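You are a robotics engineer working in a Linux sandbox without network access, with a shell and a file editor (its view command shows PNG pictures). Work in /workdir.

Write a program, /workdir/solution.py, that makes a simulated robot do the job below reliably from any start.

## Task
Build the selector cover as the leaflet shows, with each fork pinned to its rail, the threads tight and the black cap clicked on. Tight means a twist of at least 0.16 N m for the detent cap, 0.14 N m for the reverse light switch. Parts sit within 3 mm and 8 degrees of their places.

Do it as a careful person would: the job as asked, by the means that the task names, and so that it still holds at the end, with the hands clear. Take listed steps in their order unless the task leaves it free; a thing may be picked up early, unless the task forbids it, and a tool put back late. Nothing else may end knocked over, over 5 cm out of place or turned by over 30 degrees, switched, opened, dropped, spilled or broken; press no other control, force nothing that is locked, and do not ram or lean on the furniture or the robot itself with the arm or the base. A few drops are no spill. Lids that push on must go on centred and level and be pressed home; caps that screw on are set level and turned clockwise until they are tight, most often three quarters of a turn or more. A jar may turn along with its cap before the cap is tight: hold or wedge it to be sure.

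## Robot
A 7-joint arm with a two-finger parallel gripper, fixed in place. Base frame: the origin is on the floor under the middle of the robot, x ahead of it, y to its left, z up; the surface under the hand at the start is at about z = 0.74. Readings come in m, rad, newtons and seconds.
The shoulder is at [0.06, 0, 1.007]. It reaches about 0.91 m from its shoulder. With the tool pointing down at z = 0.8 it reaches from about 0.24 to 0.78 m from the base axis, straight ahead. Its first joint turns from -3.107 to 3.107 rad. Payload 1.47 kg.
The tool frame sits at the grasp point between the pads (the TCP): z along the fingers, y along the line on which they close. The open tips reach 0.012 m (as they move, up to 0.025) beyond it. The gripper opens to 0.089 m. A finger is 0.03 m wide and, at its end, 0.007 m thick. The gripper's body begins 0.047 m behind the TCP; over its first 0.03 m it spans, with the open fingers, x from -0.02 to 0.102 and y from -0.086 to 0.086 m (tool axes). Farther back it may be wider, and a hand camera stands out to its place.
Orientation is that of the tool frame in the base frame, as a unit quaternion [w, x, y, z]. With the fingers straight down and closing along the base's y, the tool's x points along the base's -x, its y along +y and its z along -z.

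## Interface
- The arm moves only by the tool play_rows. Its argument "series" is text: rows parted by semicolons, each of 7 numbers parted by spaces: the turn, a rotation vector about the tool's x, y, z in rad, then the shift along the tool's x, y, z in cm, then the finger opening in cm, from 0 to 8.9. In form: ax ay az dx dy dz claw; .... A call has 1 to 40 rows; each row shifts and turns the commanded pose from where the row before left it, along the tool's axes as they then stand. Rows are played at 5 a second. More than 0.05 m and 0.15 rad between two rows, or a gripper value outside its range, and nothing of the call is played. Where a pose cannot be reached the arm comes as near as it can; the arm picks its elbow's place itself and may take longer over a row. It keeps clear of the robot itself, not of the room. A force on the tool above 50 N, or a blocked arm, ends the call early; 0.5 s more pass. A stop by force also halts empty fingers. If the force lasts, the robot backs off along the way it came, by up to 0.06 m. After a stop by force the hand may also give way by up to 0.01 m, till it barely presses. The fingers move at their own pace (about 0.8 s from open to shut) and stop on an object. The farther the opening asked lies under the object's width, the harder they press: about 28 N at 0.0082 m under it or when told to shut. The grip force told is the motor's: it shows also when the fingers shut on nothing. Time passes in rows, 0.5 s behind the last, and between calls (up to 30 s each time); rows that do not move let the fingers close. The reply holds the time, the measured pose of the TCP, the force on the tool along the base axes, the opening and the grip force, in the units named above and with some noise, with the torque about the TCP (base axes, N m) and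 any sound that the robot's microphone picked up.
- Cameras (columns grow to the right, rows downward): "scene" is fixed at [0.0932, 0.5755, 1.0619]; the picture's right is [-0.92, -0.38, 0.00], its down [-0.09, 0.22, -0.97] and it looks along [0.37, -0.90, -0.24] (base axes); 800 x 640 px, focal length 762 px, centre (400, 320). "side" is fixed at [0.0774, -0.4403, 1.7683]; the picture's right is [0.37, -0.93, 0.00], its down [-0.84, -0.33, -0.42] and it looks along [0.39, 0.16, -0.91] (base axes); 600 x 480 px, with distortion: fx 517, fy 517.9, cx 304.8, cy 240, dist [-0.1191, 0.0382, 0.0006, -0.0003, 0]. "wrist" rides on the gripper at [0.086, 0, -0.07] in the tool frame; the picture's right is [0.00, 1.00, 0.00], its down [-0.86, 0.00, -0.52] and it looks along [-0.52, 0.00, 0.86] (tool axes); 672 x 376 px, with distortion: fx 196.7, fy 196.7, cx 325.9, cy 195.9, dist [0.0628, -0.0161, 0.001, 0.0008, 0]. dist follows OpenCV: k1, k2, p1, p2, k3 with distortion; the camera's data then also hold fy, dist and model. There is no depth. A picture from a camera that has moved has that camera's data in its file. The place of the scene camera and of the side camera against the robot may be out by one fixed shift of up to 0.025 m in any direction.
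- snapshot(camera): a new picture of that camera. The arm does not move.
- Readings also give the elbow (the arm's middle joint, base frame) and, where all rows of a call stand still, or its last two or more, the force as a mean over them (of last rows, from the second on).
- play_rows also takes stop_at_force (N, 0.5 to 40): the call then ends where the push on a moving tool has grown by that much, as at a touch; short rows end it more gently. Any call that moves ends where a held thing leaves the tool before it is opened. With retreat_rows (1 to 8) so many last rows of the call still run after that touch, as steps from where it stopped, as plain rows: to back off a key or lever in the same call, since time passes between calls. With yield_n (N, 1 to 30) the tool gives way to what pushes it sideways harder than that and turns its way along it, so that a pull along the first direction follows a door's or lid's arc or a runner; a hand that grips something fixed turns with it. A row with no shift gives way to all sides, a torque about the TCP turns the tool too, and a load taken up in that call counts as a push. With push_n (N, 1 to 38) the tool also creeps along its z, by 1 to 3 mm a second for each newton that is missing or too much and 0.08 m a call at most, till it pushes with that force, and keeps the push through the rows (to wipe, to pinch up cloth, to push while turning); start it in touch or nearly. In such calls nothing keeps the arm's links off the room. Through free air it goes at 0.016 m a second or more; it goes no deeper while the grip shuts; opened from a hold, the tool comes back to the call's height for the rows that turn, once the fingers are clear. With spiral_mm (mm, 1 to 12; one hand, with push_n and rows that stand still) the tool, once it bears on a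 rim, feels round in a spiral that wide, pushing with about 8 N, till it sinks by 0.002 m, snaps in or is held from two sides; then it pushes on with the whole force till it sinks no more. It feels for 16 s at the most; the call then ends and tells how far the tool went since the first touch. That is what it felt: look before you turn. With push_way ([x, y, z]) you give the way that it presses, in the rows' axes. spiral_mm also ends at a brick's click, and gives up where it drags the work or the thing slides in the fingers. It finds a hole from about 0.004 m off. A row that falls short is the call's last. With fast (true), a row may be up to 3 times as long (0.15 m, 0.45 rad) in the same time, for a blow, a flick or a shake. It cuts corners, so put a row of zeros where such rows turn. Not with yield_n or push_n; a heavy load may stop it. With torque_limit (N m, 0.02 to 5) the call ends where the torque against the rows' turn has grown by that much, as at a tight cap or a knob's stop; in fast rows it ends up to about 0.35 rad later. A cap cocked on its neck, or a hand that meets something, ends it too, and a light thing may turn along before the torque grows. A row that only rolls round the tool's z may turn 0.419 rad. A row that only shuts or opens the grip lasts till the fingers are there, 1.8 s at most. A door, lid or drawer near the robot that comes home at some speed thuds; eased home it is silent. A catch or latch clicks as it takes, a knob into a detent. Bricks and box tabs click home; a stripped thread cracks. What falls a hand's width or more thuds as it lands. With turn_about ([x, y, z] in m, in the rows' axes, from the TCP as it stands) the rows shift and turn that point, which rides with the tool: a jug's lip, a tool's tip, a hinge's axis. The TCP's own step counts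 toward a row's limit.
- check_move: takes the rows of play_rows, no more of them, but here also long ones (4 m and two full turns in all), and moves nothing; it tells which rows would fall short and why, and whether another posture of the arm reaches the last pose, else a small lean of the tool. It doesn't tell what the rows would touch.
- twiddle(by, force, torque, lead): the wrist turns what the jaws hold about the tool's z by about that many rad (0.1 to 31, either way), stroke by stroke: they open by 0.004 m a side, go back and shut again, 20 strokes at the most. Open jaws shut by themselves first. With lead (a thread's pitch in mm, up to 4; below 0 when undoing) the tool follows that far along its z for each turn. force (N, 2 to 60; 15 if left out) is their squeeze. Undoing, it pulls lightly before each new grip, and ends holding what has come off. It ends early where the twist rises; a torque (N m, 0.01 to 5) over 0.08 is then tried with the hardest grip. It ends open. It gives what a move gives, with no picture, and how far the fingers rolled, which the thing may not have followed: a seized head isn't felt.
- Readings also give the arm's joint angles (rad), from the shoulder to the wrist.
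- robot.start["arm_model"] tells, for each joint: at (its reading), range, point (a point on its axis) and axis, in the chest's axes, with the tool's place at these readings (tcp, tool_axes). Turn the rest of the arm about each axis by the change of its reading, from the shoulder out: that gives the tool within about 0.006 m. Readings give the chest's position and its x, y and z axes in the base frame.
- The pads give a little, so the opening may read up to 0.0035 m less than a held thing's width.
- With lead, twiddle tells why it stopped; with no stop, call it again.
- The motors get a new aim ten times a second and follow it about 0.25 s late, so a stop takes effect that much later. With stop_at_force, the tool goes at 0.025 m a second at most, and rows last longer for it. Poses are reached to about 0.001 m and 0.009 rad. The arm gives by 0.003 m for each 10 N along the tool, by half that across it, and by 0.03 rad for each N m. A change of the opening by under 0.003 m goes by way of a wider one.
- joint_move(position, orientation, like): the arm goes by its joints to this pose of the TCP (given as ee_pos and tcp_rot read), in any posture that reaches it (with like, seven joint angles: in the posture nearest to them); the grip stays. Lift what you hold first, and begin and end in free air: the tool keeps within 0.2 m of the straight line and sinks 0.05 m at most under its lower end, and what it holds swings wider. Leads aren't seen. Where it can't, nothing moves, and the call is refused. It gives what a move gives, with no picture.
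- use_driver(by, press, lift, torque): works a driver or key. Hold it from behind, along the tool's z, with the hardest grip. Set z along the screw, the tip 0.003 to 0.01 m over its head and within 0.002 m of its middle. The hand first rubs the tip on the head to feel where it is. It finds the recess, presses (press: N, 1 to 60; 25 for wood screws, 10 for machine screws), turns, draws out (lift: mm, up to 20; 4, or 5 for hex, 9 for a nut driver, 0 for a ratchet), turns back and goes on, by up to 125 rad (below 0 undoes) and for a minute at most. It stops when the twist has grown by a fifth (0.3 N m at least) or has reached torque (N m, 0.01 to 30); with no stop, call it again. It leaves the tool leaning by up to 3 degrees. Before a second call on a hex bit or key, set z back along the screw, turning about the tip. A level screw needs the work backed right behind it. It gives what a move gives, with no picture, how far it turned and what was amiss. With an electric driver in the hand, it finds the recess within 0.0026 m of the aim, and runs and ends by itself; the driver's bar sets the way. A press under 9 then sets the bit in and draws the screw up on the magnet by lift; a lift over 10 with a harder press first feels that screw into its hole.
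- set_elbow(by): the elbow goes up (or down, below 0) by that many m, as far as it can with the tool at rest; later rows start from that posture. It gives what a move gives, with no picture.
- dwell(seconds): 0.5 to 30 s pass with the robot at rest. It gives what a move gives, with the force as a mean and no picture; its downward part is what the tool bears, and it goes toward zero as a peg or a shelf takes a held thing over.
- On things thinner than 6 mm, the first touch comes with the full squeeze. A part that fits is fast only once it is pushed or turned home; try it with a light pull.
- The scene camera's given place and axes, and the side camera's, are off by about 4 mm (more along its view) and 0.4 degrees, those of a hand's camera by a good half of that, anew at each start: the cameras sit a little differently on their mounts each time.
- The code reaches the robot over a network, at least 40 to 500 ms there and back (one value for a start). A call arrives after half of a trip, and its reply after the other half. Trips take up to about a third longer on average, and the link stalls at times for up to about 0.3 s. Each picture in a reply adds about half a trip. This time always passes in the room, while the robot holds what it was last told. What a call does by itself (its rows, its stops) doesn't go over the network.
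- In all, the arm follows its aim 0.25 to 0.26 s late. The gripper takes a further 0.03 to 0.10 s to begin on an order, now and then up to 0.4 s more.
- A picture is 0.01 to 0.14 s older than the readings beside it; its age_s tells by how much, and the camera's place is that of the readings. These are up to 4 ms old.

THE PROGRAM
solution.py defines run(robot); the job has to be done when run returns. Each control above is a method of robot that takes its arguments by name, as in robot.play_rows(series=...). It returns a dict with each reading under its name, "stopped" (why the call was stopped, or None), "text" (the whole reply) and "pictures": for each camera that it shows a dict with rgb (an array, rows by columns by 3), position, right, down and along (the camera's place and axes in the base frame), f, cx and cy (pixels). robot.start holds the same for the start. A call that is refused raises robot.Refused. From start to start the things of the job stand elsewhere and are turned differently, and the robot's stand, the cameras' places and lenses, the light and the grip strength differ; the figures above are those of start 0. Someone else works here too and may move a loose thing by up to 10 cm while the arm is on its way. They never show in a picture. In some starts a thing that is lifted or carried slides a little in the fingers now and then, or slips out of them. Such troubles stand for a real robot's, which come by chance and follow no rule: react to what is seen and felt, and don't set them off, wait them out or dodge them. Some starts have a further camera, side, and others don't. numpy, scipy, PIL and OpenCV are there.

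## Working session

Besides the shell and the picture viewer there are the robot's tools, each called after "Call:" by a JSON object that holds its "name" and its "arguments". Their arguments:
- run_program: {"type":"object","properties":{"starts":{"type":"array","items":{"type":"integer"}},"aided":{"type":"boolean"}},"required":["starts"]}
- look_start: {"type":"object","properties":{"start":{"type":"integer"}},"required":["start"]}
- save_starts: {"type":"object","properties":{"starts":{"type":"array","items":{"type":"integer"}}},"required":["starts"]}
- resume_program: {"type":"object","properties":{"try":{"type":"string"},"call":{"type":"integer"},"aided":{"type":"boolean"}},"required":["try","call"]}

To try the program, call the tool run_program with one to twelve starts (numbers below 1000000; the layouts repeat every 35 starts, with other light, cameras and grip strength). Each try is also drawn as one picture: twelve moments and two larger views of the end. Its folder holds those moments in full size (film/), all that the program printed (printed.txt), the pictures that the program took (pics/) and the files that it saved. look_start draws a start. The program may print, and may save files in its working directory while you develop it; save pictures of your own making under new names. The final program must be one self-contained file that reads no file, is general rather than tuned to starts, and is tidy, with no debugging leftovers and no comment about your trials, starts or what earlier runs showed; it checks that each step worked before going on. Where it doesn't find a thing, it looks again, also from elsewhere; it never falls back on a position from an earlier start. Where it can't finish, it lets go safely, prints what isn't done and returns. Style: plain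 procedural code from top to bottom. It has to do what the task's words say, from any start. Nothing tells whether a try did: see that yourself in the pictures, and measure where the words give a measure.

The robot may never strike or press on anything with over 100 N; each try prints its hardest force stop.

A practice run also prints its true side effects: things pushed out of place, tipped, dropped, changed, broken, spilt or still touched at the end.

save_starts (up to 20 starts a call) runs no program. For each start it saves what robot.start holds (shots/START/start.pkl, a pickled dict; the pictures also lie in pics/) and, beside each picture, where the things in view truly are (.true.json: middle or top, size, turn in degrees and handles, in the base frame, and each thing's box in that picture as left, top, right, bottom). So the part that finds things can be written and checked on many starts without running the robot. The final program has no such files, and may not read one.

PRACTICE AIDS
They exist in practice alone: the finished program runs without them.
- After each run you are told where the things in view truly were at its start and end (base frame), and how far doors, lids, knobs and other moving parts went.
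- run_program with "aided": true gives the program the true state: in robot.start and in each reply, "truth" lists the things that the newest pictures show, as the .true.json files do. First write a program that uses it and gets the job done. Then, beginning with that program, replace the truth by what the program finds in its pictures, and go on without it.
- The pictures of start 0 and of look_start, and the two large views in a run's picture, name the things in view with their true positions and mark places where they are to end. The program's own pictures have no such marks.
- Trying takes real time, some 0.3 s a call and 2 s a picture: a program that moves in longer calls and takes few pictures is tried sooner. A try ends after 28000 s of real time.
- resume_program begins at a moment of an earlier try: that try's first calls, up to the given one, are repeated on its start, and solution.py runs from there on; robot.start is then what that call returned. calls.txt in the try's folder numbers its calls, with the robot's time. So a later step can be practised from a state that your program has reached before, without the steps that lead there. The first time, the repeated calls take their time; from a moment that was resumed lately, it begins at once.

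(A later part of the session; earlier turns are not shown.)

Call:
{"name": "run_program", "arguments": {"starts": [227,228,229,230,231,232,234,236,237,238,240,241]}}

```text
start 227: the program ran to its end; ended at 1550 s after 979 calls; force stops 0; side effects: none; picture: runs/041_start227/film.png
truly, at the start (base frame, m): selector cover middle [0.325, 0.434, 0.771], turned 63.0 degrees; big shift fork middle [0.25, 0.641, 0.781], turned 89.0 degrees; selector rail middle [0.015, 0.595, 0.757], turned -16.0 degrees; fork pin middle [0.152, 0.384, 0.757], turned -18.0 degrees; detent plunger middle [0.11, 0.491, 0.769], turned -85.0 degrees; detent spring middle [-0.023, 0.718, 0.748], turned 58.0 degrees; small shift fork middle [0.591, 0.365, 0.773], turned -83.0 degrees; selector rail middle [0.51, 0.114, 0.756], turned -17.0 degrees; fork pin middle [0.677, 0.311, 0.757], turned 78.0 degrees; detent plunger middle [0.622, 0.165, 0.769], turned 95.0 degrees; detent spring middle [0.659, 0.15, 0.748], turned 3.0 degrees; interlock plunger middle [0.136, 0.705, 0.757], turned 128.0 degrees; detent cap middle [0.226, 0.743, 0.754], turned 136.0 degrees; detent cap middle [0.563, 0.253, 0.769], turned 73.0 degrees; reverse light switch middle [0.404, 0.272, 0.77], turned 22.0 degrees; breather cap middle [0.645, 0.338, 0.747], turned 129.0 degrees
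truly, at the end (base frame, m): selector cover middle [0.325, 0.434, 0.771], turned 63.0 degrees; big shift fork middle [0.319, 0.399, 0.799], turned 63.0 degrees; selector rail middle [0.318, 0.4, 0.78], turned 63.0 degrees; fork pin middle [0.359, 0.455, 0.787], turned -96.0 degrees; detent plunger middle [0.296, 0.487, 0.803], turned 92.0 degrees; detent spring middle [0.296, 0.488, 0.82], turned -6.0 degrees; small shift fork middle [0.35, 0.46, 0.796], turned 63.0 degrees; selector rail middle [0.349, 0.46, 0.78], turned 63.0 degrees; fork pin middle [0.328, 0.394, 0.787], turned -100.0 degrees; detent plunger middle [0.264, 0.427, 0.803], turned -138.0 degrees; detent spring middle [0.265, 0.427, 0.82], turned 23.0 degrees; interlock plunger middle [0.372, 0.41, 0.78], turned -117.0 degrees; detent cap middle [0.295, 0.487, 0.813], turned 52.0 degrees; detent cap middle [0.265, 0.427, 0.813], turned -176.0 degrees; reverse light switch middle [0.318, 0.337, 0.78], turned 71.0 degrees; breather cap middle [0.399, 0.497, 0.774], turned 164.0 degrees
interlock: the interlock is no longer where it was

start 228: the program ran to its end; ended at 1679 s after 940 calls; force stops 0; side effects: none; picture: runs/041_start228/film.png
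truly, at the start (base frame, m): selector cover middle [0.566, 0.28, 0.771], turned -108.0 degrees; big shift fork middle [0.531, 0.457, 0.781], turned 16.0 degrees; selector rail middle [0.394, 0.312, 0.748], turned -27.0 degrees; fork pin middle [0.281, 0.439, 0.757], turned -91.0 degrees; detent plunger middle [0.433, 0.706, 0.759], turned -130.0 degrees; detent spring middle [0.456, 0.601, 0.758], turned -5.0 degrees; small shift fork middle [0.598, -0.019, 0.768], turned -140.0 degrees; selector rail middle [0.395, -0.098, 0.756], turned 15.0 degrees; fork pin middle [0.299, -0.006, 0.757], turned 9.0 degrees; detent plunger middle [0.313, 0.191, 0.759], turned 20.0 degrees; detent spring middle [0.31, 0.113, 0.748], turned -120.0 degrees; interlock plunger middle [0.264, 0.289, 0.747], turned -68.0 degrees; detent cap middle [0.415, 0.492, 0.769], turned 52.0 degrees; detent cap middle [0.464, -0.036, 0.769], turned 167.0 degrees; reverse light switch middle [0.276, 0.069, 0.76], turned 24.0 degrees; breather cap middle [0.42, 0.148, 0.747], turned -164.0 degrees
truly, at the end (base frame, m): selector cover middle [0.566, 0.28, 0.771], turned -108.0 degrees; big shift fork middle [0.566, 0.316, 0.799], turned -109.0 degrees; selector rail middle [0.568, 0.316, 0.78], turned -108.0 degrees; fork pin middle [0.557, 0.319, 0.787], turned 90.0 degrees; detent plunger middle [0.624, 0.297, 0.803], turned -41.0 degrees; small shift fork middle [0.545, 0.251, 0.796], turned -108.0 degrees; selector rail middle [0.547, 0.25, 0.78], turned -108.0 degrees; fork pin middle [0.536, 0.254, 0.787], turned 1.0 degrees; detent plunger middle [0.604, 0.232, 0.803], turned -172.0 degrees; interlock plunger middle [0.516, 0.297, 0.78], turned -108.0 degrees; detent cap middle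 [0.604, 0.232, 0.813], turned -67.0 degrees; detent cap middle [0.624, 0.297, 0.813], turned 173.0 degrees; reverse light switch middle [0.558, 0.377, 0.78], turned 80.0 degrees; breather cap middle [0.503, 0.206, 0.774], turned 95.0 degrees; second grey parts board middle [0.438, -0.005, 0.753], turned -90.0 degrees; selector leaflet middle [0.804, 0.208, 0.873], turned -94.0 degrees

start 229: the program ran to its end; ended at 1693 s after 990 calls; force stops 0; side effects: none; picture: runs/041_start229/film.png
truly, at the start (base frame, m): selector cover middle [0.605, 0.283, 0.771], turned -47.0 degrees; big shift fork middle [0.408, 0.57, 0.771], turned 121.0 degrees; selector rail middle [0.176, 0.424, 0.754], turned 31.0 degrees; fork pin middle [0.503, 0.05, 0.757], turned -149.0 degrees; detent plunger middle [0.343, 0.475, 0.769], turned -30.0 degrees; detent spring middle [0.407, 0.172, 0.745], turned -118.0 degrees; small shift fork middle [0.528, 0.169, 0.768], turned -45.0 degrees; selector rail middle [0.788, 0.195, 0.754], turned -42.0 degrees; fork pin middle [0.772, 0.058, 0.756], turned 43.0 degrees; detent plunger middle [0.72, -0.096, 0.769], turned -57.0 degrees; detent spring middle [0.778, -0.071, 0.758], turned 37.0 degrees; interlock plunger middle [0.432, 0.341, 0.757], turned -62.0 degrees; detent cap middle [0.368, 0.185, 0.754], turned -151.0 degrees; detent cap middle [0.617, -0.075, 0.759], turned 141.0 degrees; reverse light switch middle [0.439, 0.21, 0.76], turned -133.0 degrees; breather cap middle [0.513, 0.118, 0.747], turned -83.0 degrees
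truly, at the end (base frame, m): selector cover middle [0.605, 0.283, 0.771], turned -47.0 degrees; big shift fork middle [0.575, 0.3, 0.799], turned -47.0 degrees; selector rail middle [0.575, 0.301, 0.78], turned -48.0 degrees; fork pin middle [0.567, 0.293, 0.787], turned -38.0 degrees; detent plunger middle [0.619, 0.342, 0.803], turned -73.0 degrees; small shift fork middle [0.621, 0.25, 0.796], turned -47.0 degrees; selector rail middle [0.621, 0.251, 0.78], turned -48.0 degrees; fork pin middle [0.614, 0.243, 0.787], turned 76.0 degrees; detent plunger middle [0.665, 0.291, 0.803], turned -3.0 degrees; detent spring middle [0.62, 0.341, 0.82], turned -135.0 degrees; interlock plunger middle [0.567, 0.247, 0.78], turned -47.0 degrees; detent cap middle [0.619, 0.341, 0.813], turned -46.0 degrees; detent cap middle [0.665, 0.291, 0.813], turned -78.0 degrees; reverse light switch middle [0.516, 0.323, 0.78], turned -142.0 degrees; breather cap middle [0.638, 0.191, 0.774], turned -17.0 degrees; second grey parts board middle [0.735, 0.039, 0.753], turned -49.0 degrees

start 230: the program ran to its end; ended at 1731 s after 1222 calls; force stops 0; side effects: none; picture: runs/041_start230/film.png
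truly, at the start (base frame, m): selector cover middle [0.456, 0.439, 0.771], turned -42.0 degrees; big shift fork middle [0.247, 0.364, 0.771], turned -8.0 degrees; selector rail middle [0.033, 0.623, 0.754], turned 53.0 degrees; fork pin middle [0.161, 0.629, 0.756], turned -102.0 degrees; detent plunger middle [0.187, 0.507, 0.769], turned -132.0 degrees; detent spring middle [0.231, 0.677, 0.758], turned 119.0 degrees; small shift fork middle [0.565, 0.312, 0.778], turned -39.0 degrees; selector rail middle [0.638, 0.213, 0.758], turned -128.0 degrees; fork pin middle [0.418, 0.315, 0.757], turned 140.0 degrees; detent plunger middle [0.556, 0.026, 0.759], turned 30.0 degrees; detent spring middle [0.583, 0.077, 0.758], turned -35.0 degrees; interlock plunger middle [0.125, 0.422, 0.747], turned 68.0 degrees; detent cap middle [0.276, 0.636, 0.769], turned -78.0 degrees; detent cap middle [0.333, 0.218, 0.759], turned -151.0 degrees; reverse light switch middle [0.415, 0.231, 0.76], turned -2.0 degrees; breather cap middle [0.698, 0.02, 0.747], turned 78.0 degrees
truly, at the end (base frame, m): selector cover middle [0.455, 0.439, 0.771], turned -42.0 degrees; big shift fork middle [0.423, 0.454, 0.799], turned -42.0 degrees; selector rail middle [0.474, 0.409, 0.78], turned -42.0 degrees; fork pin middle [0.467, 0.4, 0.787], turned 112.0 degrees; detent plunger middle [0.464, 0.499, 0.803], turned 92.0 degrees; small shift fork middle [0.474, 0.408, 0.796], turned -42.0 degrees; selector rail middle [0.424, 0.454, 0.78], turned -42.0 degrees; fork pin middle [0.416, 0.446, 0.787], turned -128.0 degrees; detent plunger middle [0.514, 0.453, 0.803], turned 145.0 degrees; interlock plunger middle [0.42, 0.4, 0.78], turned -42.0 degrees; detent cap middle [0.464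, 0.499, 0.813], turned 69.0 degrees; detent cap middle [0.514, 0.453, 0.813], turned -48.0 degrees; reverse light switch middle [0.363, 0.471, 0.78], turned 144.0 degrees; breather cap middle [0.497, 0.35, 0.774], turned 153.0 degrees; second grey parts board middle [0.598, 0.179, 0.753], turned -44.0 degrees; selector leaflet middle [0.636, 0.675, 0.873], turned -35.0 degrees
rail: the rail does not go through its fork
rail: the rail slipped out of the fingers

start 231: the program ran to its end; ended at 1507 s after 1003 calls; force stops 0; side effects: none; picture: runs/041_start231/film.png
truly, at the start (base frame, m): selector cover middle [0.346, 0.524, 0.771], turned 42.0 degrees; big shift fork middle [0.134, 0.58, 0.781], turned -25.0 degrees; selector rail middle [0.187, 0.799, 0.748], turned -143.0 degrees; fork pin middle [0.061, 0.533, 0.756], turned -148.0 degrees; detent plunger middle [0.117, 0.663, 0.769], turned 40.0 degrees; detent spring middle [0.166, 0.636, 0.758], turned -2.0 degrees; small shift fork middle [0.265, 0.33, 0.768], turned -114.0 degrees; selector rail middle [0.478, 0.133, 0.754], turned -145.0 degrees; fork pin middle [0.518, 0.16, 0.757], turned 74.0 degrees; detent plunger middle [0.209, 0.444, 0.759], turned -112.0 degrees; interlock plunger middle [0.078, 0.707, 0.757], turned -56.0 degrees; detent cap middle [0.246, 0.617, 0.759], turned 76.0 degrees; detent cap middle [0.457, 0.387, 0.769], turned -174.0 degrees; reverse light switch middle [0.152, 0.388, 0.76], turned -35.0 degrees; breather cap middle [0.598, 0.341, 0.747], turned -156.0 degrees; first grey parts board middle [0.066, 0.678, 0.753], turned -41.0 degrees
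truly, at the end (base frame, m): selector cover middle [0.346, 0.524, 0.771], turned 42.0 degrees; big shift fork middle [0.328, 0.493, 0.799], turned 42.0 degrees; selector rail middle [0.327, 0.494, 0.78], turned 42.0 degrees; fork pin middle [0.386, 0.532, 0.787], turned -68.0 degrees; detent plunger middle [0.287, 0.539, 0.803], turned -123.0 degrees; small shift fork middle [0.379, 0.539, 0.796], turned 42.0 degrees; selector rail middle [0.378, 0.54, 0.78], turned 42.0 degrees; fork pin middle [0.334, 0.486, 0.787], turned -47.0 degrees; detent plunger middle [0.338, 0.584, 0.803], turned 128.0 degrees; interlock plunger middle [0.381, 0.485, 0.78], turned -138.0 degrees; detent cap middle [0.287, 0.538, 0.813], turned -114.0 degrees; detent cap middle [0.338, 0.584, 0.813], turned -158.0 degrees; reverse light switch middle [0.305, 0.436, 0.78], turned 162.0 degrees; breather cap middle [0.438, 0.557, 0.774], turned 123.0 degrees; selector leaflet middle [0.531, 0.778, 0.873], turned -48.0 degrees; first grey parts board middle [0.067, 0.678, 0.753], turned -40.0 degrees

start 232: the program ran to its end; ended at 1559 s after 1058 calls; force stops 0; side effects: none; picture: runs/041_start232/film.png
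truly, at the start (base frame, m): selector cover middle [0.465, -0.129, 0.771], turned 50.0 degrees; big shift fork middle [0.592, 0.073, 0.771], turned 119.0 degrees; selector rail middle [0.331, 0.159, 0.757], turned -93.0 degrees; fork pin middle [0.331, 0.072, 0.756], turned -102.0 degrees; detent plunger middle [0.366, 0.038, 0.769], turned -90.0 degrees; detent spring middle [0.275, -0.052, 0.748], turned 112.0 degrees; small shift fork middle [0.594, -0.435, 0.768], turned 78.0 degrees; selector rail middle [0.481, -0.434, 0.762], turned 106.0 degrees; fork pin middle [0.328, -0.438, 0.756], turned 15.0 degrees; detent plunger middle [0.301, -0.224, 0.759], turned -78.0 degrees; detent spring middle [0.627, -0.263, 0.748], turned -67.0 degrees; interlock plunger middle [0.395, 0.312, 0.747], turned -61.0 degrees; detent cap middle [0.44, 0.148, 0.769], turned -94.0 degrees; detent cap middle [0.593, -0.356, 0.754], turned -99.0 degrees; reverse light switch middle [0.291, -0.477, 0.76], turned -142.0 degrees; breather cap middle [0.33, -0.392, 0.757], turned 102.0 degrees
truly, at the end (base frame, m): selector cover middle [0.465, -0.129, 0.771], turned 50.0 degrees; big shift fork middle [0.451, -0.162, 0.799], turned 50.0 degrees; selector rail middle [0.495, -0.11, 0.78], turned 50.0 degrees; fork pin middle [0.459, -0.169, 0.787], turned -7.0 degrees; detent plunger middle [0.406, -0.123, 0.803], turned 131.0 degrees; small shift fork middle [0.496, -0.11, 0.796], turned 50.0 degrees; selector rail middle [0.451, -0.161, 0.78], turned 50.0 degrees; fork pin middle [0.504, -0.116, 0.787], turned 143.0 degrees; detent plunger middle [0.449, -0.071, 0.803], turned 152.0 degrees; interlock plunger middle [0.505, -0.164, 0.78], turned -131.0 degrees; detent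 cap middle [0.405, -0.123, 0.813], turned 53.0 degrees; detent cap middle [0.449, -0.071, 0.813], turned -133.0 degrees; reverse light switch middle [0.436, -0.222, 0.78], turned -108.0 degrees; breather cap middle [0.553, -0.085, 0.774], turned 1.0 degrees; first grey parts board middle [0.438, 0.146, 0.753], turned -90.0 degrees; selector leaflet middle [0.808, -0.207, 0.873], turned -86.0 degrees

start 234: the program ran to its end; ended at 1815 s after 969 calls; force stops 0; side effects: none; picture: runs/041_start234/film.png
truly, at the start (base frame, m): selector cover middle [0.424, -0.219, 0.771], turned -1.0 degrees; big shift fork middle [0.309, -0.065, 0.771], turned 30.0 degrees; selector rail middle [0.531, 0.076, 0.758], turned -60.0 degrees; fork pin middle [0.377, 0.154, 0.757], turned 32.0 degrees; detent plunger middle [0.277, -0.161, 0.759], turned 22.0 degrees; detent spring middle [0.281, -0.008, 0.748], turned 58.0 degrees; small shift fork middle [0.611, -0.235, 0.768], turned -167.0 degrees; selector rail middle [0.426, -0.555, 0.758], turned 81.0 degrees; fork pin middle [0.594, -0.549, 0.747], turned 179.0 degrees; detent plunger middle [0.615, -0.439, 0.759], turned 144.0 degrees; detent spring middle [0.321, -0.61, 0.758], turned -86.0 degrees; interlock plunger middle [0.372, 0.071, 0.757], turned 2.0 degrees; detent cap middle [0.315, 0.022, 0.754], turned -93.0 degrees; detent cap middle [0.452, -0.653, 0.759], turned 93.0 degrees; reverse light switch middle [0.538, -0.336, 0.76], turned 166.0 degrees; breather cap middle [0.398, -0.361, 0.747], turned 133.0 degrees
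truly, at the end (base frame, m): selector cover middle [0.424, -0.219, 0.771], turned -1.0 degrees; big shift fork middle [0.39, -0.229, 0.799], turned -1.0 degrees; selector rail middle [0.458, -0.229, 0.78], turned -1.0 degrees; fork pin middle [0.39, -0.239, 0.787], turned 58.0 degrees; detent plunger middle [0.459, -0.17, 0.803], turned 21.0 degrees; small shift fork middle [0.458, -0.231, 0.796], turned -1.0 degrees; selector rail middle [0.39, -0.228, 0.78], turned -1.0 degrees; fork pin middle [0.458, -0.241, 0.787], turned 69.0 degrees; detent plunger middle [0.391, -0.168, 0.803], turned 166.0 degrees; detent spring middle [0.459, -0.17, 0.82], turned 24.0 degrees; interlock plunger middle [0.423, -0.272, 0.78], turned -1.0 degrees; detent cap middle [0.459, -0.17, 0.813], turned 72.0 degrees; detent cap middle [0.391, -0.168, 0.813], turned 179.0 degrees; reverse light switch middle [0.333, -0.255, 0.78], turned -177.0 degrees; breather cap middle [0.513, -0.259, 0.774], turned 37.0 degrees; second grey parts board middle [0.421, -0.495, 0.753], turned -91.0 degrees
pin: there is no clear way for the arm

start 236: the program ran to its end; ended at 1624 s after 1034 calls; force stops 0; side effects: none; picture: runs/041_start236/film.png
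truly, at the start (base frame, m): selector cover middle [0.541, 0.299, 0.771], turned -135.0 degrees; big shift fork middle [0.409, 0.477, 0.776], turned -71.0 degrees; selector rail middle [0.21, 0.528, 0.764], turned 138.0 degrees; fork pin middle [0.349, 0.349, 0.757], turned -59.0 degrees; detent plunger middle [0.301, 0.278, 0.759], turned -153.0 degrees; detent spring middle [0.363, 0.517, 0.748], turned 57.0 degrees; small shift fork middle [0.449, 0.143, 0.768], turned -138.0 degrees; selector rail middle [0.679, -0.098, 0.754], turned 174.0 degrees; fork pin middle [0.369, 0.247, 0.757], turned 71.0 degrees; detent plunger middle [0.742, -0.021, 0.759], turned -148.0 degrees; detent spring middle [0.773, 0.114, 0.748], turned -158.0 degrees; interlock plunger middle [0.119, 0.423, 0.757], turned 139.0 degrees; detent cap middle [0.498, 0.455, 0.759], turned 131.0 degrees; detent cap middle [0.537, -0.048, 0.759], turned -140.0 degrees; reverse light switch middle [0.61, 0.12, 0.762], turned -1.0 degrees; breather cap middle [0.376, 0.197, 0.747], turned -83.0 degrees
truly, at the end (base frame, m): selector cover middle [0.541, 0.299, 0.771], turned -135.0 degrees; big shift fork middle [0.557, 0.331, 0.799], turned -135.0 degrees; selector rail middle [0.51, 0.282, 0.78], turned -135.0 degrees; fork pin middle [0.551, 0.339, 0.787], turned -13.0 degrees; detent plunger middle [0.553, 0.24, 0.803], turned -149.0 degrees; small shift fork middle [0.51, 0.283, 0.796], turned -135.0 degrees; selector rail middle [0.558, 0.33, 0.78], turned 45.0 degrees; fork pin middle [0.503, 0.289, 0.787], turned -94.0 degrees; detent plunger middle [0.6, 0.289, 0.803], turned -144.0 degrees; interlock plunger middle [0.504, 0.337, 0.78], turned 46.0 degrees; detent cap middle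 [0.6, 0.288, 0.813], turned -54.0 degrees; detent cap middle [0.553, 0.24, 0.813], turned -7.0 degrees; reverse light switch middle [0.577, 0.39, 0.78], turned 157.0 degrees; breather cap middle [0.451, 0.262, 0.774], turned -18.0 degrees; second grey parts board middle [0.631, 0.059, 0.753], turned -45.0 degrees; first grey parts board middle [0.243, 0.447, 0.753], turned -45.0 degrees

start 237: the program ran to its end; ended at 2037 s after 1072 calls; force stops 0; side effects: none; picture: runs/041_start237/film.png
truly, at the start (base frame, m): selector cover middle [0.273, 0.506, 0.771], turned -11.0 degrees; big shift fork middle [0.16, 0.327, 0.771], turned -145.0 degrees; selector rail middle [-0.161, 0.401, 0.748], turned 18.0 degrees; fork pin middle [0.312, 0.376, 0.757], turned 47.0 degrees; detent plunger middle [0.144, 0.272, 0.759], turned 149.0 degrees; detent spring middle [-0.03, 0.565, 0.748], turned 46.0 degrees; small shift fork middle [0.271, 0.302, 0.768], turned 100.0 degrees; selector rail middle [0.55, 0.592, 0.754], turned -169.0 degrees; fork pin middle [0.349, 0.315, 0.757], turned -104.0 degrees; detent plunger middle [0.73, 0.421, 0.759], turned -142.0 degrees; detent spring middle [0.464, 0.297, 0.748], turned 142.0 degrees; interlock plunger middle [-0.098, 0.54, 0.757], turned -116.0 degrees; detent cap middle [0.099, 0.549, 0.769], turned -72.0 degrees; detent cap middle [0.53, 0.289, 0.759], turned -32.0 degrees; reverse light switch middle [0.483, 0.467, 0.77], turned -154.0 degrees; breather cap middle [0.589, 0.45, 0.757], turned 53.0 degrees
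truly, at the end (base frame, m): selector cover middle [0.273, 0.506, 0.771], turned -11.0 degrees; big shift fork middle [0.238, 0.501, 0.799], turned -11.0 degrees; selector rail middle [0.305, 0.49, 0.78], turned -11.0 degrees; fork pin middle [0.303, 0.478, 0.787], turned -162.0 degrees; small shift fork middle [0.305, 0.488, 0.796], turned -11.0 degrees; selector rail middle [0.238, 0.503, 0.78], turned -11.0 degrees; fork pin middle [0.236, 0.492, 0.787], turned 40.0 degrees; detent plunger middle [0.249, 0.561, 0.803], turned 117.0 degrees; interlock plunger middle [0.264, 0.454, 0.78], turned -11.0 degrees; detent cap middle [0.249, 0.561, 0.813], turned -78.0 degrees; detent cap middle [0.316, 0.548, 0.813], turned 108.0 degrees; reverse light switch middle [0.178, 0.485, 0.78], turned -10.0 degrees; breather cap middle [0.354, 0.452, 0.774], turned 28.0 degrees; second grey parts board middle [0.554, 0.44, 0.753], turned 0.0 degrees; first grey parts board middle [0.005, 0.438, 0.753], turned 0.0 degrees

start 238: the program ran to its end; ended at 1679 s after 1055 calls; force stops 0; side effects: none; picture: runs/041_start238/film.png
truly, at the start (base frame, m): selector cover middle [0.689, 0.216, 0.771], turned -130.0 degrees; big shift fork middle [0.531, 0.437, 0.771], turned 114.0 degrees; selector rail middle [0.279, 0.236, 0.748], turned -130.0 degrees; fork pin middle [0.493, 0.209, 0.757], turned -104.0 degrees; detent plunger middle [0.269, 0.454, 0.759], turned 124.0 degrees; detent spring middle [0.415, 0.504, 0.758], turned -112.0 degrees; small shift fork middle [0.625, -0.056, 0.773], turned 133.0 degrees; selector rail middle [0.824, 0.05, 0.758], turned 75.0 degrees; fork pin middle [0.634, 0.045, 0.757], turned -179.0 degrees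; detent plunger middle [0.536, 0.058, 0.759], turned 104.0 degrees; detent spring middle [0.692, -0.059, 0.758], turned 149.0 degrees; interlock plunger middle [0.47, 0.264, 0.75], turned -65.0 degrees; detent cap middle [0.383, 0.143, 0.759], turned 117.0 degrees; detent cap middle [0.877, -0.165, 0.759], turned 146.0 degrees; reverse light switch middle [0.557, -0.041, 0.76], turned -150.0 degrees; breather cap middle [0.569, 0.122, 0.747], turned 36.0 degrees
truly, at the end (base frame, m): selector cover middle [0.689, 0.216, 0.771], turned -130.0 degrees; big shift fork middle [0.702, 0.248, 0.799], turned -130.0 degrees; selector rail middle [0.659, 0.196, 0.78], turned -130.0 degrees; fork pin middle [0.694, 0.254, 0.787], turned 106.0 degrees; detent plunger middle [0.705, 0.158, 0.803], turned 139.0 degrees; detent spring middle [0.706, 0.158, 0.82], turned 107.0 degrees; small shift fork middle [0.658, 0.196, 0.796], turned -130.0 degrees; selector rail middle [0.703, 0.248, 0.78], turned -130.0 degrees; fork pin middle [0.651, 0.203, 0.787], turned 176.0 degrees; detent plunger middle [0.749, 0.21, 0.803], turned -15.0 degrees; detent spring middle [0.749, 0.21, 0.82], turned -99.0 degrees; interlock plunger middle [0.649, 0.25, 0.78], turned 50.0 degrees; detent cap middle [0.705, 0.158, 0.813], turned 52.0 degrees; detent cap middle [0.749, 0.21, 0.813], turned -108.0 degrees; reverse light switch middle [0.717, 0.309, 0.78], turned -176.0 degrees; breather cap middle [0.602, 0.171, 0.774], turned 31.0 degrees
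rail: the rail is no longer where it was

start 240: the program ran to its end; ended at 1696 s after 985 calls; force stops 0; side effects: none; picture: runs/041_start240/film.png
truly, at the start (base frame, m): selector cover middle [0.557, 0.184, 0.771], turned -131.0 degrees; big shift fork middle [0.348, 0.494, 0.781], turned -101.0 degrees; selector rail middle [0.511, 0.364, 0.748], turned -47.0 degrees; fork pin middle [0.37, 0.249, 0.757], turned 166.0 degrees; detent plunger middle [0.42, 0.508, 0.759], turned 109.0 degrees; detent spring middle [0.347, 0.21, 0.748], turned 141.0 degrees; small shift fork middle [0.7, -0.033, 0.778], turned -63.0 degrees; selector rail middle [0.765, -0.123, 0.755], turned -25.0 degrees; fork pin middle [0.682, 0.272, 0.757], turned -153.0 degrees; detent plunger middle [0.449, 0.047, 0.759], turned -51.0 degrees; detent spring middle [0.658, 0.024, 0.758], turned -105.0 degrees; interlock plunger middle [0.159, 0.467, 0.747], turned 137.0 degrees; detent cap middle [0.252, 0.419, 0.769], turned -82.0 degrees; detent cap middle [0.84, 0.038, 0.759], turned 105.0 degrees; reverse light switch middle [0.795, 0.105, 0.76], turned 141.0 degrees; breather cap middle [0.496, 0.019, 0.748], turned -83.0 degrees
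truly, at the end (base frame, m): selector cover middle [0.557, 0.184, 0.771], turned -131.0 degrees; big shift fork middle [0.571, 0.217, 0.799], turned -131.0 degrees; selector rail middle [0.572, 0.216, 0.78], turned -131.0 degrees; fork pin middle [0.519, 0.172, 0.787], turned -155.0 degrees; detent plunger middle [0.617, 0.177, 0.803], turned 88.0 degrees; small shift fork middle [0.526, 0.165, 0.796], turned -131.0 degrees; selector rail middle [0.528, 0.164, 0.78], turned -131.0 degrees; fork pin middle [0.563, 0.224, 0.787], turned 180.0 degrees; detent plunger middle [0.573, 0.125, 0.803], turned -79.0 degrees; interlock plunger middle [0.517, 0.218, 0.78], turned 49.0 degrees; detent cap middle [0.573, 0.125, 0.813], turned 53.0 degrees; detent cap middle [0.617, 0.177, 0.813], turned -164.0 degrees; reverse light switch middle [0.587, 0.277, 0.78], turned -140.0 degrees; breather cap middle [0.469, 0.14, 0.774], turned 147.0 degrees; second grey parts board middle [0.703, -0.013, 0.753], turned -45.0 degrees; first grey parts board middle [0.313, 0.377, 0.753], turned -45.0 degrees

start 241: the program ran to its end; ended at 2028 s after 1236 calls; force stops 0; side effects: none; picture: runs/041_start241/film.png
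truly, at the start (base frame, m): selector cover middle [0.571, 0.314, 0.771], turned -53.0 degrees; big shift fork middle [0.411, 0.393, 0.781], turned -44.0 degrees; selector rail middle [0.325, 0.56, 0.757], turned -17.0 degrees; fork pin middle [0.182, 0.548, 0.757], turned 101.0 degrees; detent plunger middle [0.489, 0.511, 0.759], turned 79.0 degrees; detent spring middle [0.385, 0.163, 0.748], turned 70.0 degrees; small shift fork middle [0.66, -0.102, 0.768], turned 0.0 degrees; selector rail middle [0.754, 0.205, 0.754], turned 4.0 degrees; fork pin middle [0.706, -0.029, 0.756], turned 118.0 degrees; detent plunger middle [0.554, 0.144, 0.759], turned -31.0 degrees; detent spring middle [0.522, 0.122, 0.748], turned 137.0 degrees; interlock plunger middle [0.366, 0.48, 0.757], turned 0.0 degrees; detent cap middle [0.42, 0.243, 0.759], turned -87.0 degrees; detent cap middle [0.485, 0.147, 0.759], turned 164.0 degrees; reverse light switch middle [0.824, 0.079, 0.77], turned -10.0 degrees; breather cap middle [0.79, -0.063, 0.747], turned -127.0 degrees
truly, at the end (base frame, m): selector cover middle [0.571, 0.314, 0.771], turned -53.0 degrees; big shift fork middle [0.542, 0.335, 0.799], turned -54.0 degrees; selector rail middle [0.543, 0.336, 0.78], turned -53.0 degrees; fork pin middle [0.534, 0.329, 0.787], turned -164.0 degrees; detent plunger middle [0.59, 0.371, 0.803], turned 153.0 degrees; small shift fork middle [0.582, 0.28, 0.796], turned -53.0 degrees; selector rail middle [0.583, 0.281, 0.78], turned -53.0 degrees; fork pin middle [0.574, 0.273, 0.787], turned 125.0 degrees; interlock plunger middle [0.529, 0.282, 0.78], turned 127.0 degrees; detent cap middle [0.591, 0.371, 0.813], turned 61.0 degrees; detent cap middle [0.631, 0.316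, 0.813], turned -159.0 degrees; reverse light switch middle [0.487, 0.364, 0.78], turned 177.0 degrees; breather cap middle [0.594, 0.219, 0.775], turned 56.0 degrees; second grey parts board middle [0.702, 0.059, 0.753], turned -45.0 degrees; selector leaflet middle [0.678, 0.556, 0.873], turned -44.0 degrees; first grey parts board middle [0.327, 0.449, 0.753], turned -45.0 degrees
```

```bash
cd /workdir; ls runs/041_start241 runs/041_start241/film | head -40; grep -h "HEARD" runs/03[0-8]_*/log.txt | grep -E "snap|click" | sed -E 's/.*HEARD//' | sort | uniq -c; for f in runs/038_*/log.txt; do awk '/=== STEP/{s=$6} /HEARD/&&/snap|click/{printf "%s ",s}' $f; done; echo; tail -5 runs/041_start241/calls.txt
```

```text
runs/041_start241:
calls.txt
film
film.png
pics
printed.txt
solution.py

runs/041_start241/film:
00_0s.png
01_58s.png
02_106s.png
03_191s.png
04_319s.png
05_504s.png
06_695s.png
07_914s.png
08_1126s.png
09_1390s.png
10_1711s.png
11_2028s.png
     31  ['heard: snap']
14 14 14 14 14 14 14 14 14 14 
1232 2023.6 s play_rows
1233 2023.9 s snapshot
1234 2026.0 s play_rows
1235 2026.3 s snapshot
1236 2028.0 s play_rows
```

View /workdir/runs/041_start241/film.png

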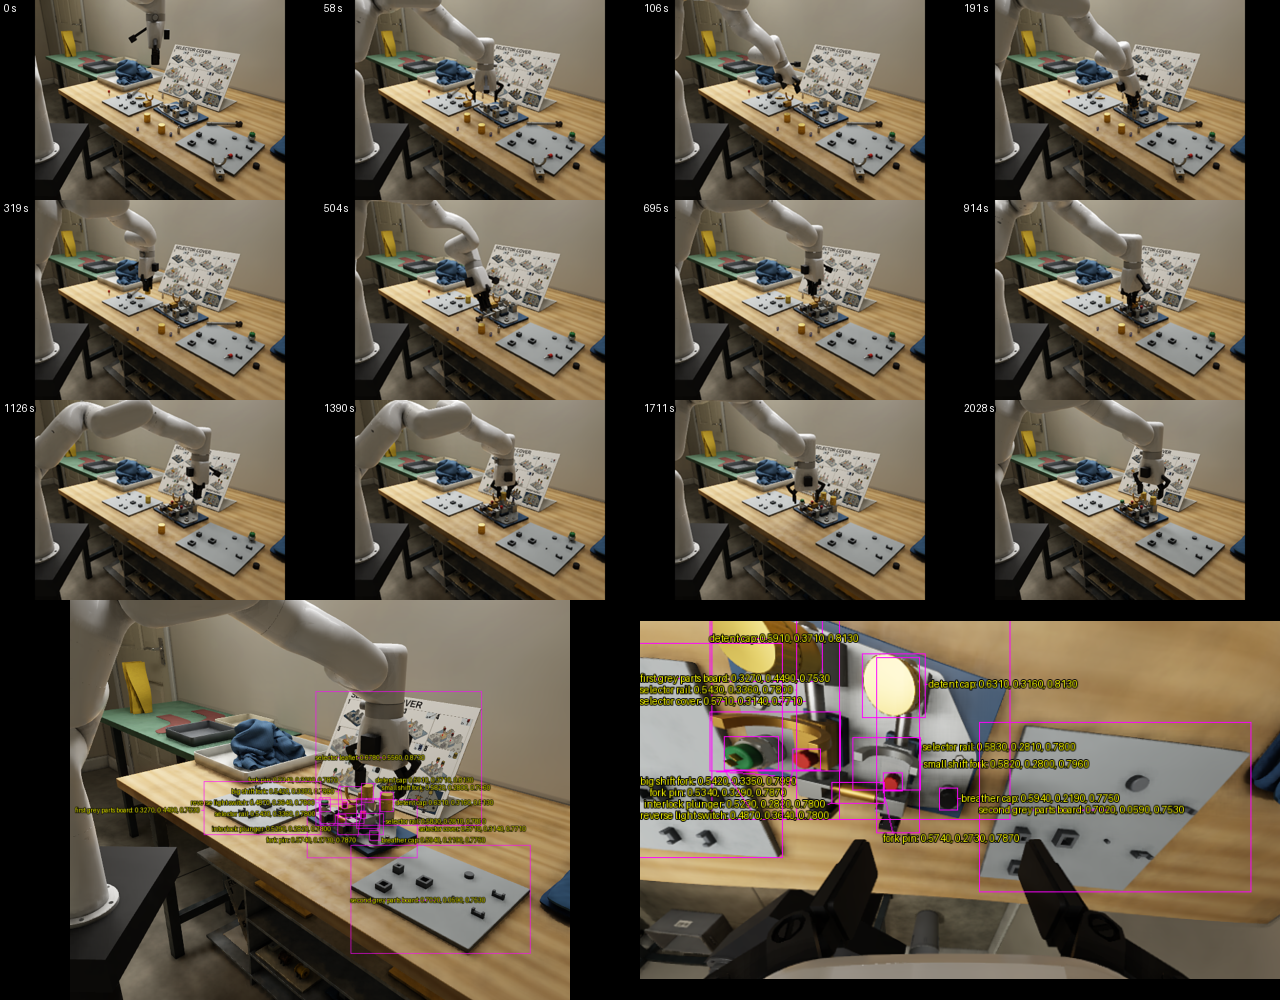

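```bash
cd /workdir && cmp solution.py tmp/final_041.py && echo same && wc -l solution.py && python -m py_compile solution.py && echo compiles && grep -nE "open\(|pickle|np\.load|imread|imwrite|truth|\.save\(" solution.py | head; ls runs | tail -14; for d in runs/041_*; do echo "== $d"; cat $d/printed.txt | tail -5; done
```

```text
same
2242 solution.py
compiles
039_start23
040_start14
041_start227
041_start228
041_start229
041_start230
041_start231
041_start232
041_start234
041_start236
041_start237
041_start238
041_start240
041_start241
== runs/041_start227
interlock: the interlock is no longer where it was
== runs/041_start228
== runs/041_start229
== runs/041_start230
rail: the rail does not go through its fork
rail: the rail slipped out of the fingers
== runs/041_start231
== runs/041_start232
== runs/041_start234
pin: there is no clear way for the arm
== runs/041_start236
== runs/041_start237
== runs/041_start238
rail: the rail is no longer where it was
== runs/041_start240
== runs/041_start241
```

```bash
cd /workdir && grep -niE "start [0-9]|trial|earlier run|debug|todo|fixme|run 0[0-9]|layout|practice|aided" solution.py | head; echo ---; head -40 solution.py; echo ...; tail -60 solution.py
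```

```text
---
"""Builds the selector cover.

The hand camera surveys the bench and shape models are fitted to the edges in its pictures.
Each part is then picked, measured in the hand, fitted by touch and checked.
Shapes are given in millimetres; everything else is in metres, radians and newtons.
"""
from functools import cache
from itertools import islice
from types import SimpleNamespace as Record

import cv2
import numpy as np
from scipy import sparse
from scipy.spatial import ConvexHull
from scipy.spatial.transform import Rotation

MM = 0.001
DEG = np.pi / 180
X, Y, Z = np.eye(3)
TABLE = 0.74


class Setback(Exception):
    """A step did not go as planned."""


# ---------------------------------------------------------------- poses

def unit(v):
    v = np.asarray(v, float)
    return v / (np.linalg.norm(v, axis=-1, keepdims=True) + 1e-12)


def wrap(angle):
    return (angle + np.pi) % (2 * np.pi) - np.pi


def turn(vector):
    return Rotation.from_rotvec(vector).as_matrix()

...
def carry_out(cell, step):
    """Works at one step of the leaflet till it is seen to be done."""
    part, cell.shunned = None, []
    for _ in range(45):
        try:
            if cell.upset:
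                part = presumed_in(cell, step, recover(cell)) or part
            cell.upset = False
            if not (part and part.placed):
                part = bring(cell, step)
            if part and step.finish(cell, step, part, inspect(cell, step, part)):
                return
        except Setback as setback:
            print(f'{step.name}: {setback}')
            cell.upset = True
            if len(cell.shunned) > 12:
                break
    raise Setback(f'the {step.name} could not be fitted')


def get_bearings(cell):
    for phase in (0, 0.27, -0.27):
        try:
            return find_fixtures(cell, phase)
        except Setback as setback:
            print(f'Looking again: {setback}')
    raise Setback('the cover and the things around it could not be found')


def stand_clear(cell):
    """Sets down what is still in the hand, and lifts the hand."""
    for _ in range(4):
        try:
            if cell.held or cell.upset:
                recover(cell)
            break
        except Setback as setback:
            print(f'Letting go: {setback}')
    play(cell, line(cell.aim, shifted(cell.aim, 0.05 * Z)))


def connect(robot):
    cell = Record(robot=robot, model=robot.start['arm_model'], shapes=all_shapes(), mount=np.eye(4), clarity=1, claw=WIDE, in_step=True,
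                  held=None, clicks=0, upset=False, shunned=[], parts=[], leads=[], boards=[], large=[], clutter=np.uint16(0))
    cell.grips = {name: [grip_of(cell.shapes[name], *grip) for grip in GRIPS[name.split()[-1]]] for name in COUNTS}
    note(cell, robot.start, tool_of(robot.start))
    return cell


def run(robot):
    cell, steps = connect(robot), leaflet_steps()
    try:
        get_bearings(cell)
        survey(cell)
        while steps:
            carry_out(cell, steps[0])
            steps.pop(0)
    except Setback as setback:
        print(f'Stopped: {setback}. Not done: {", ".join(step.name for step in steps)}.')
    stand_clear(cell)
```

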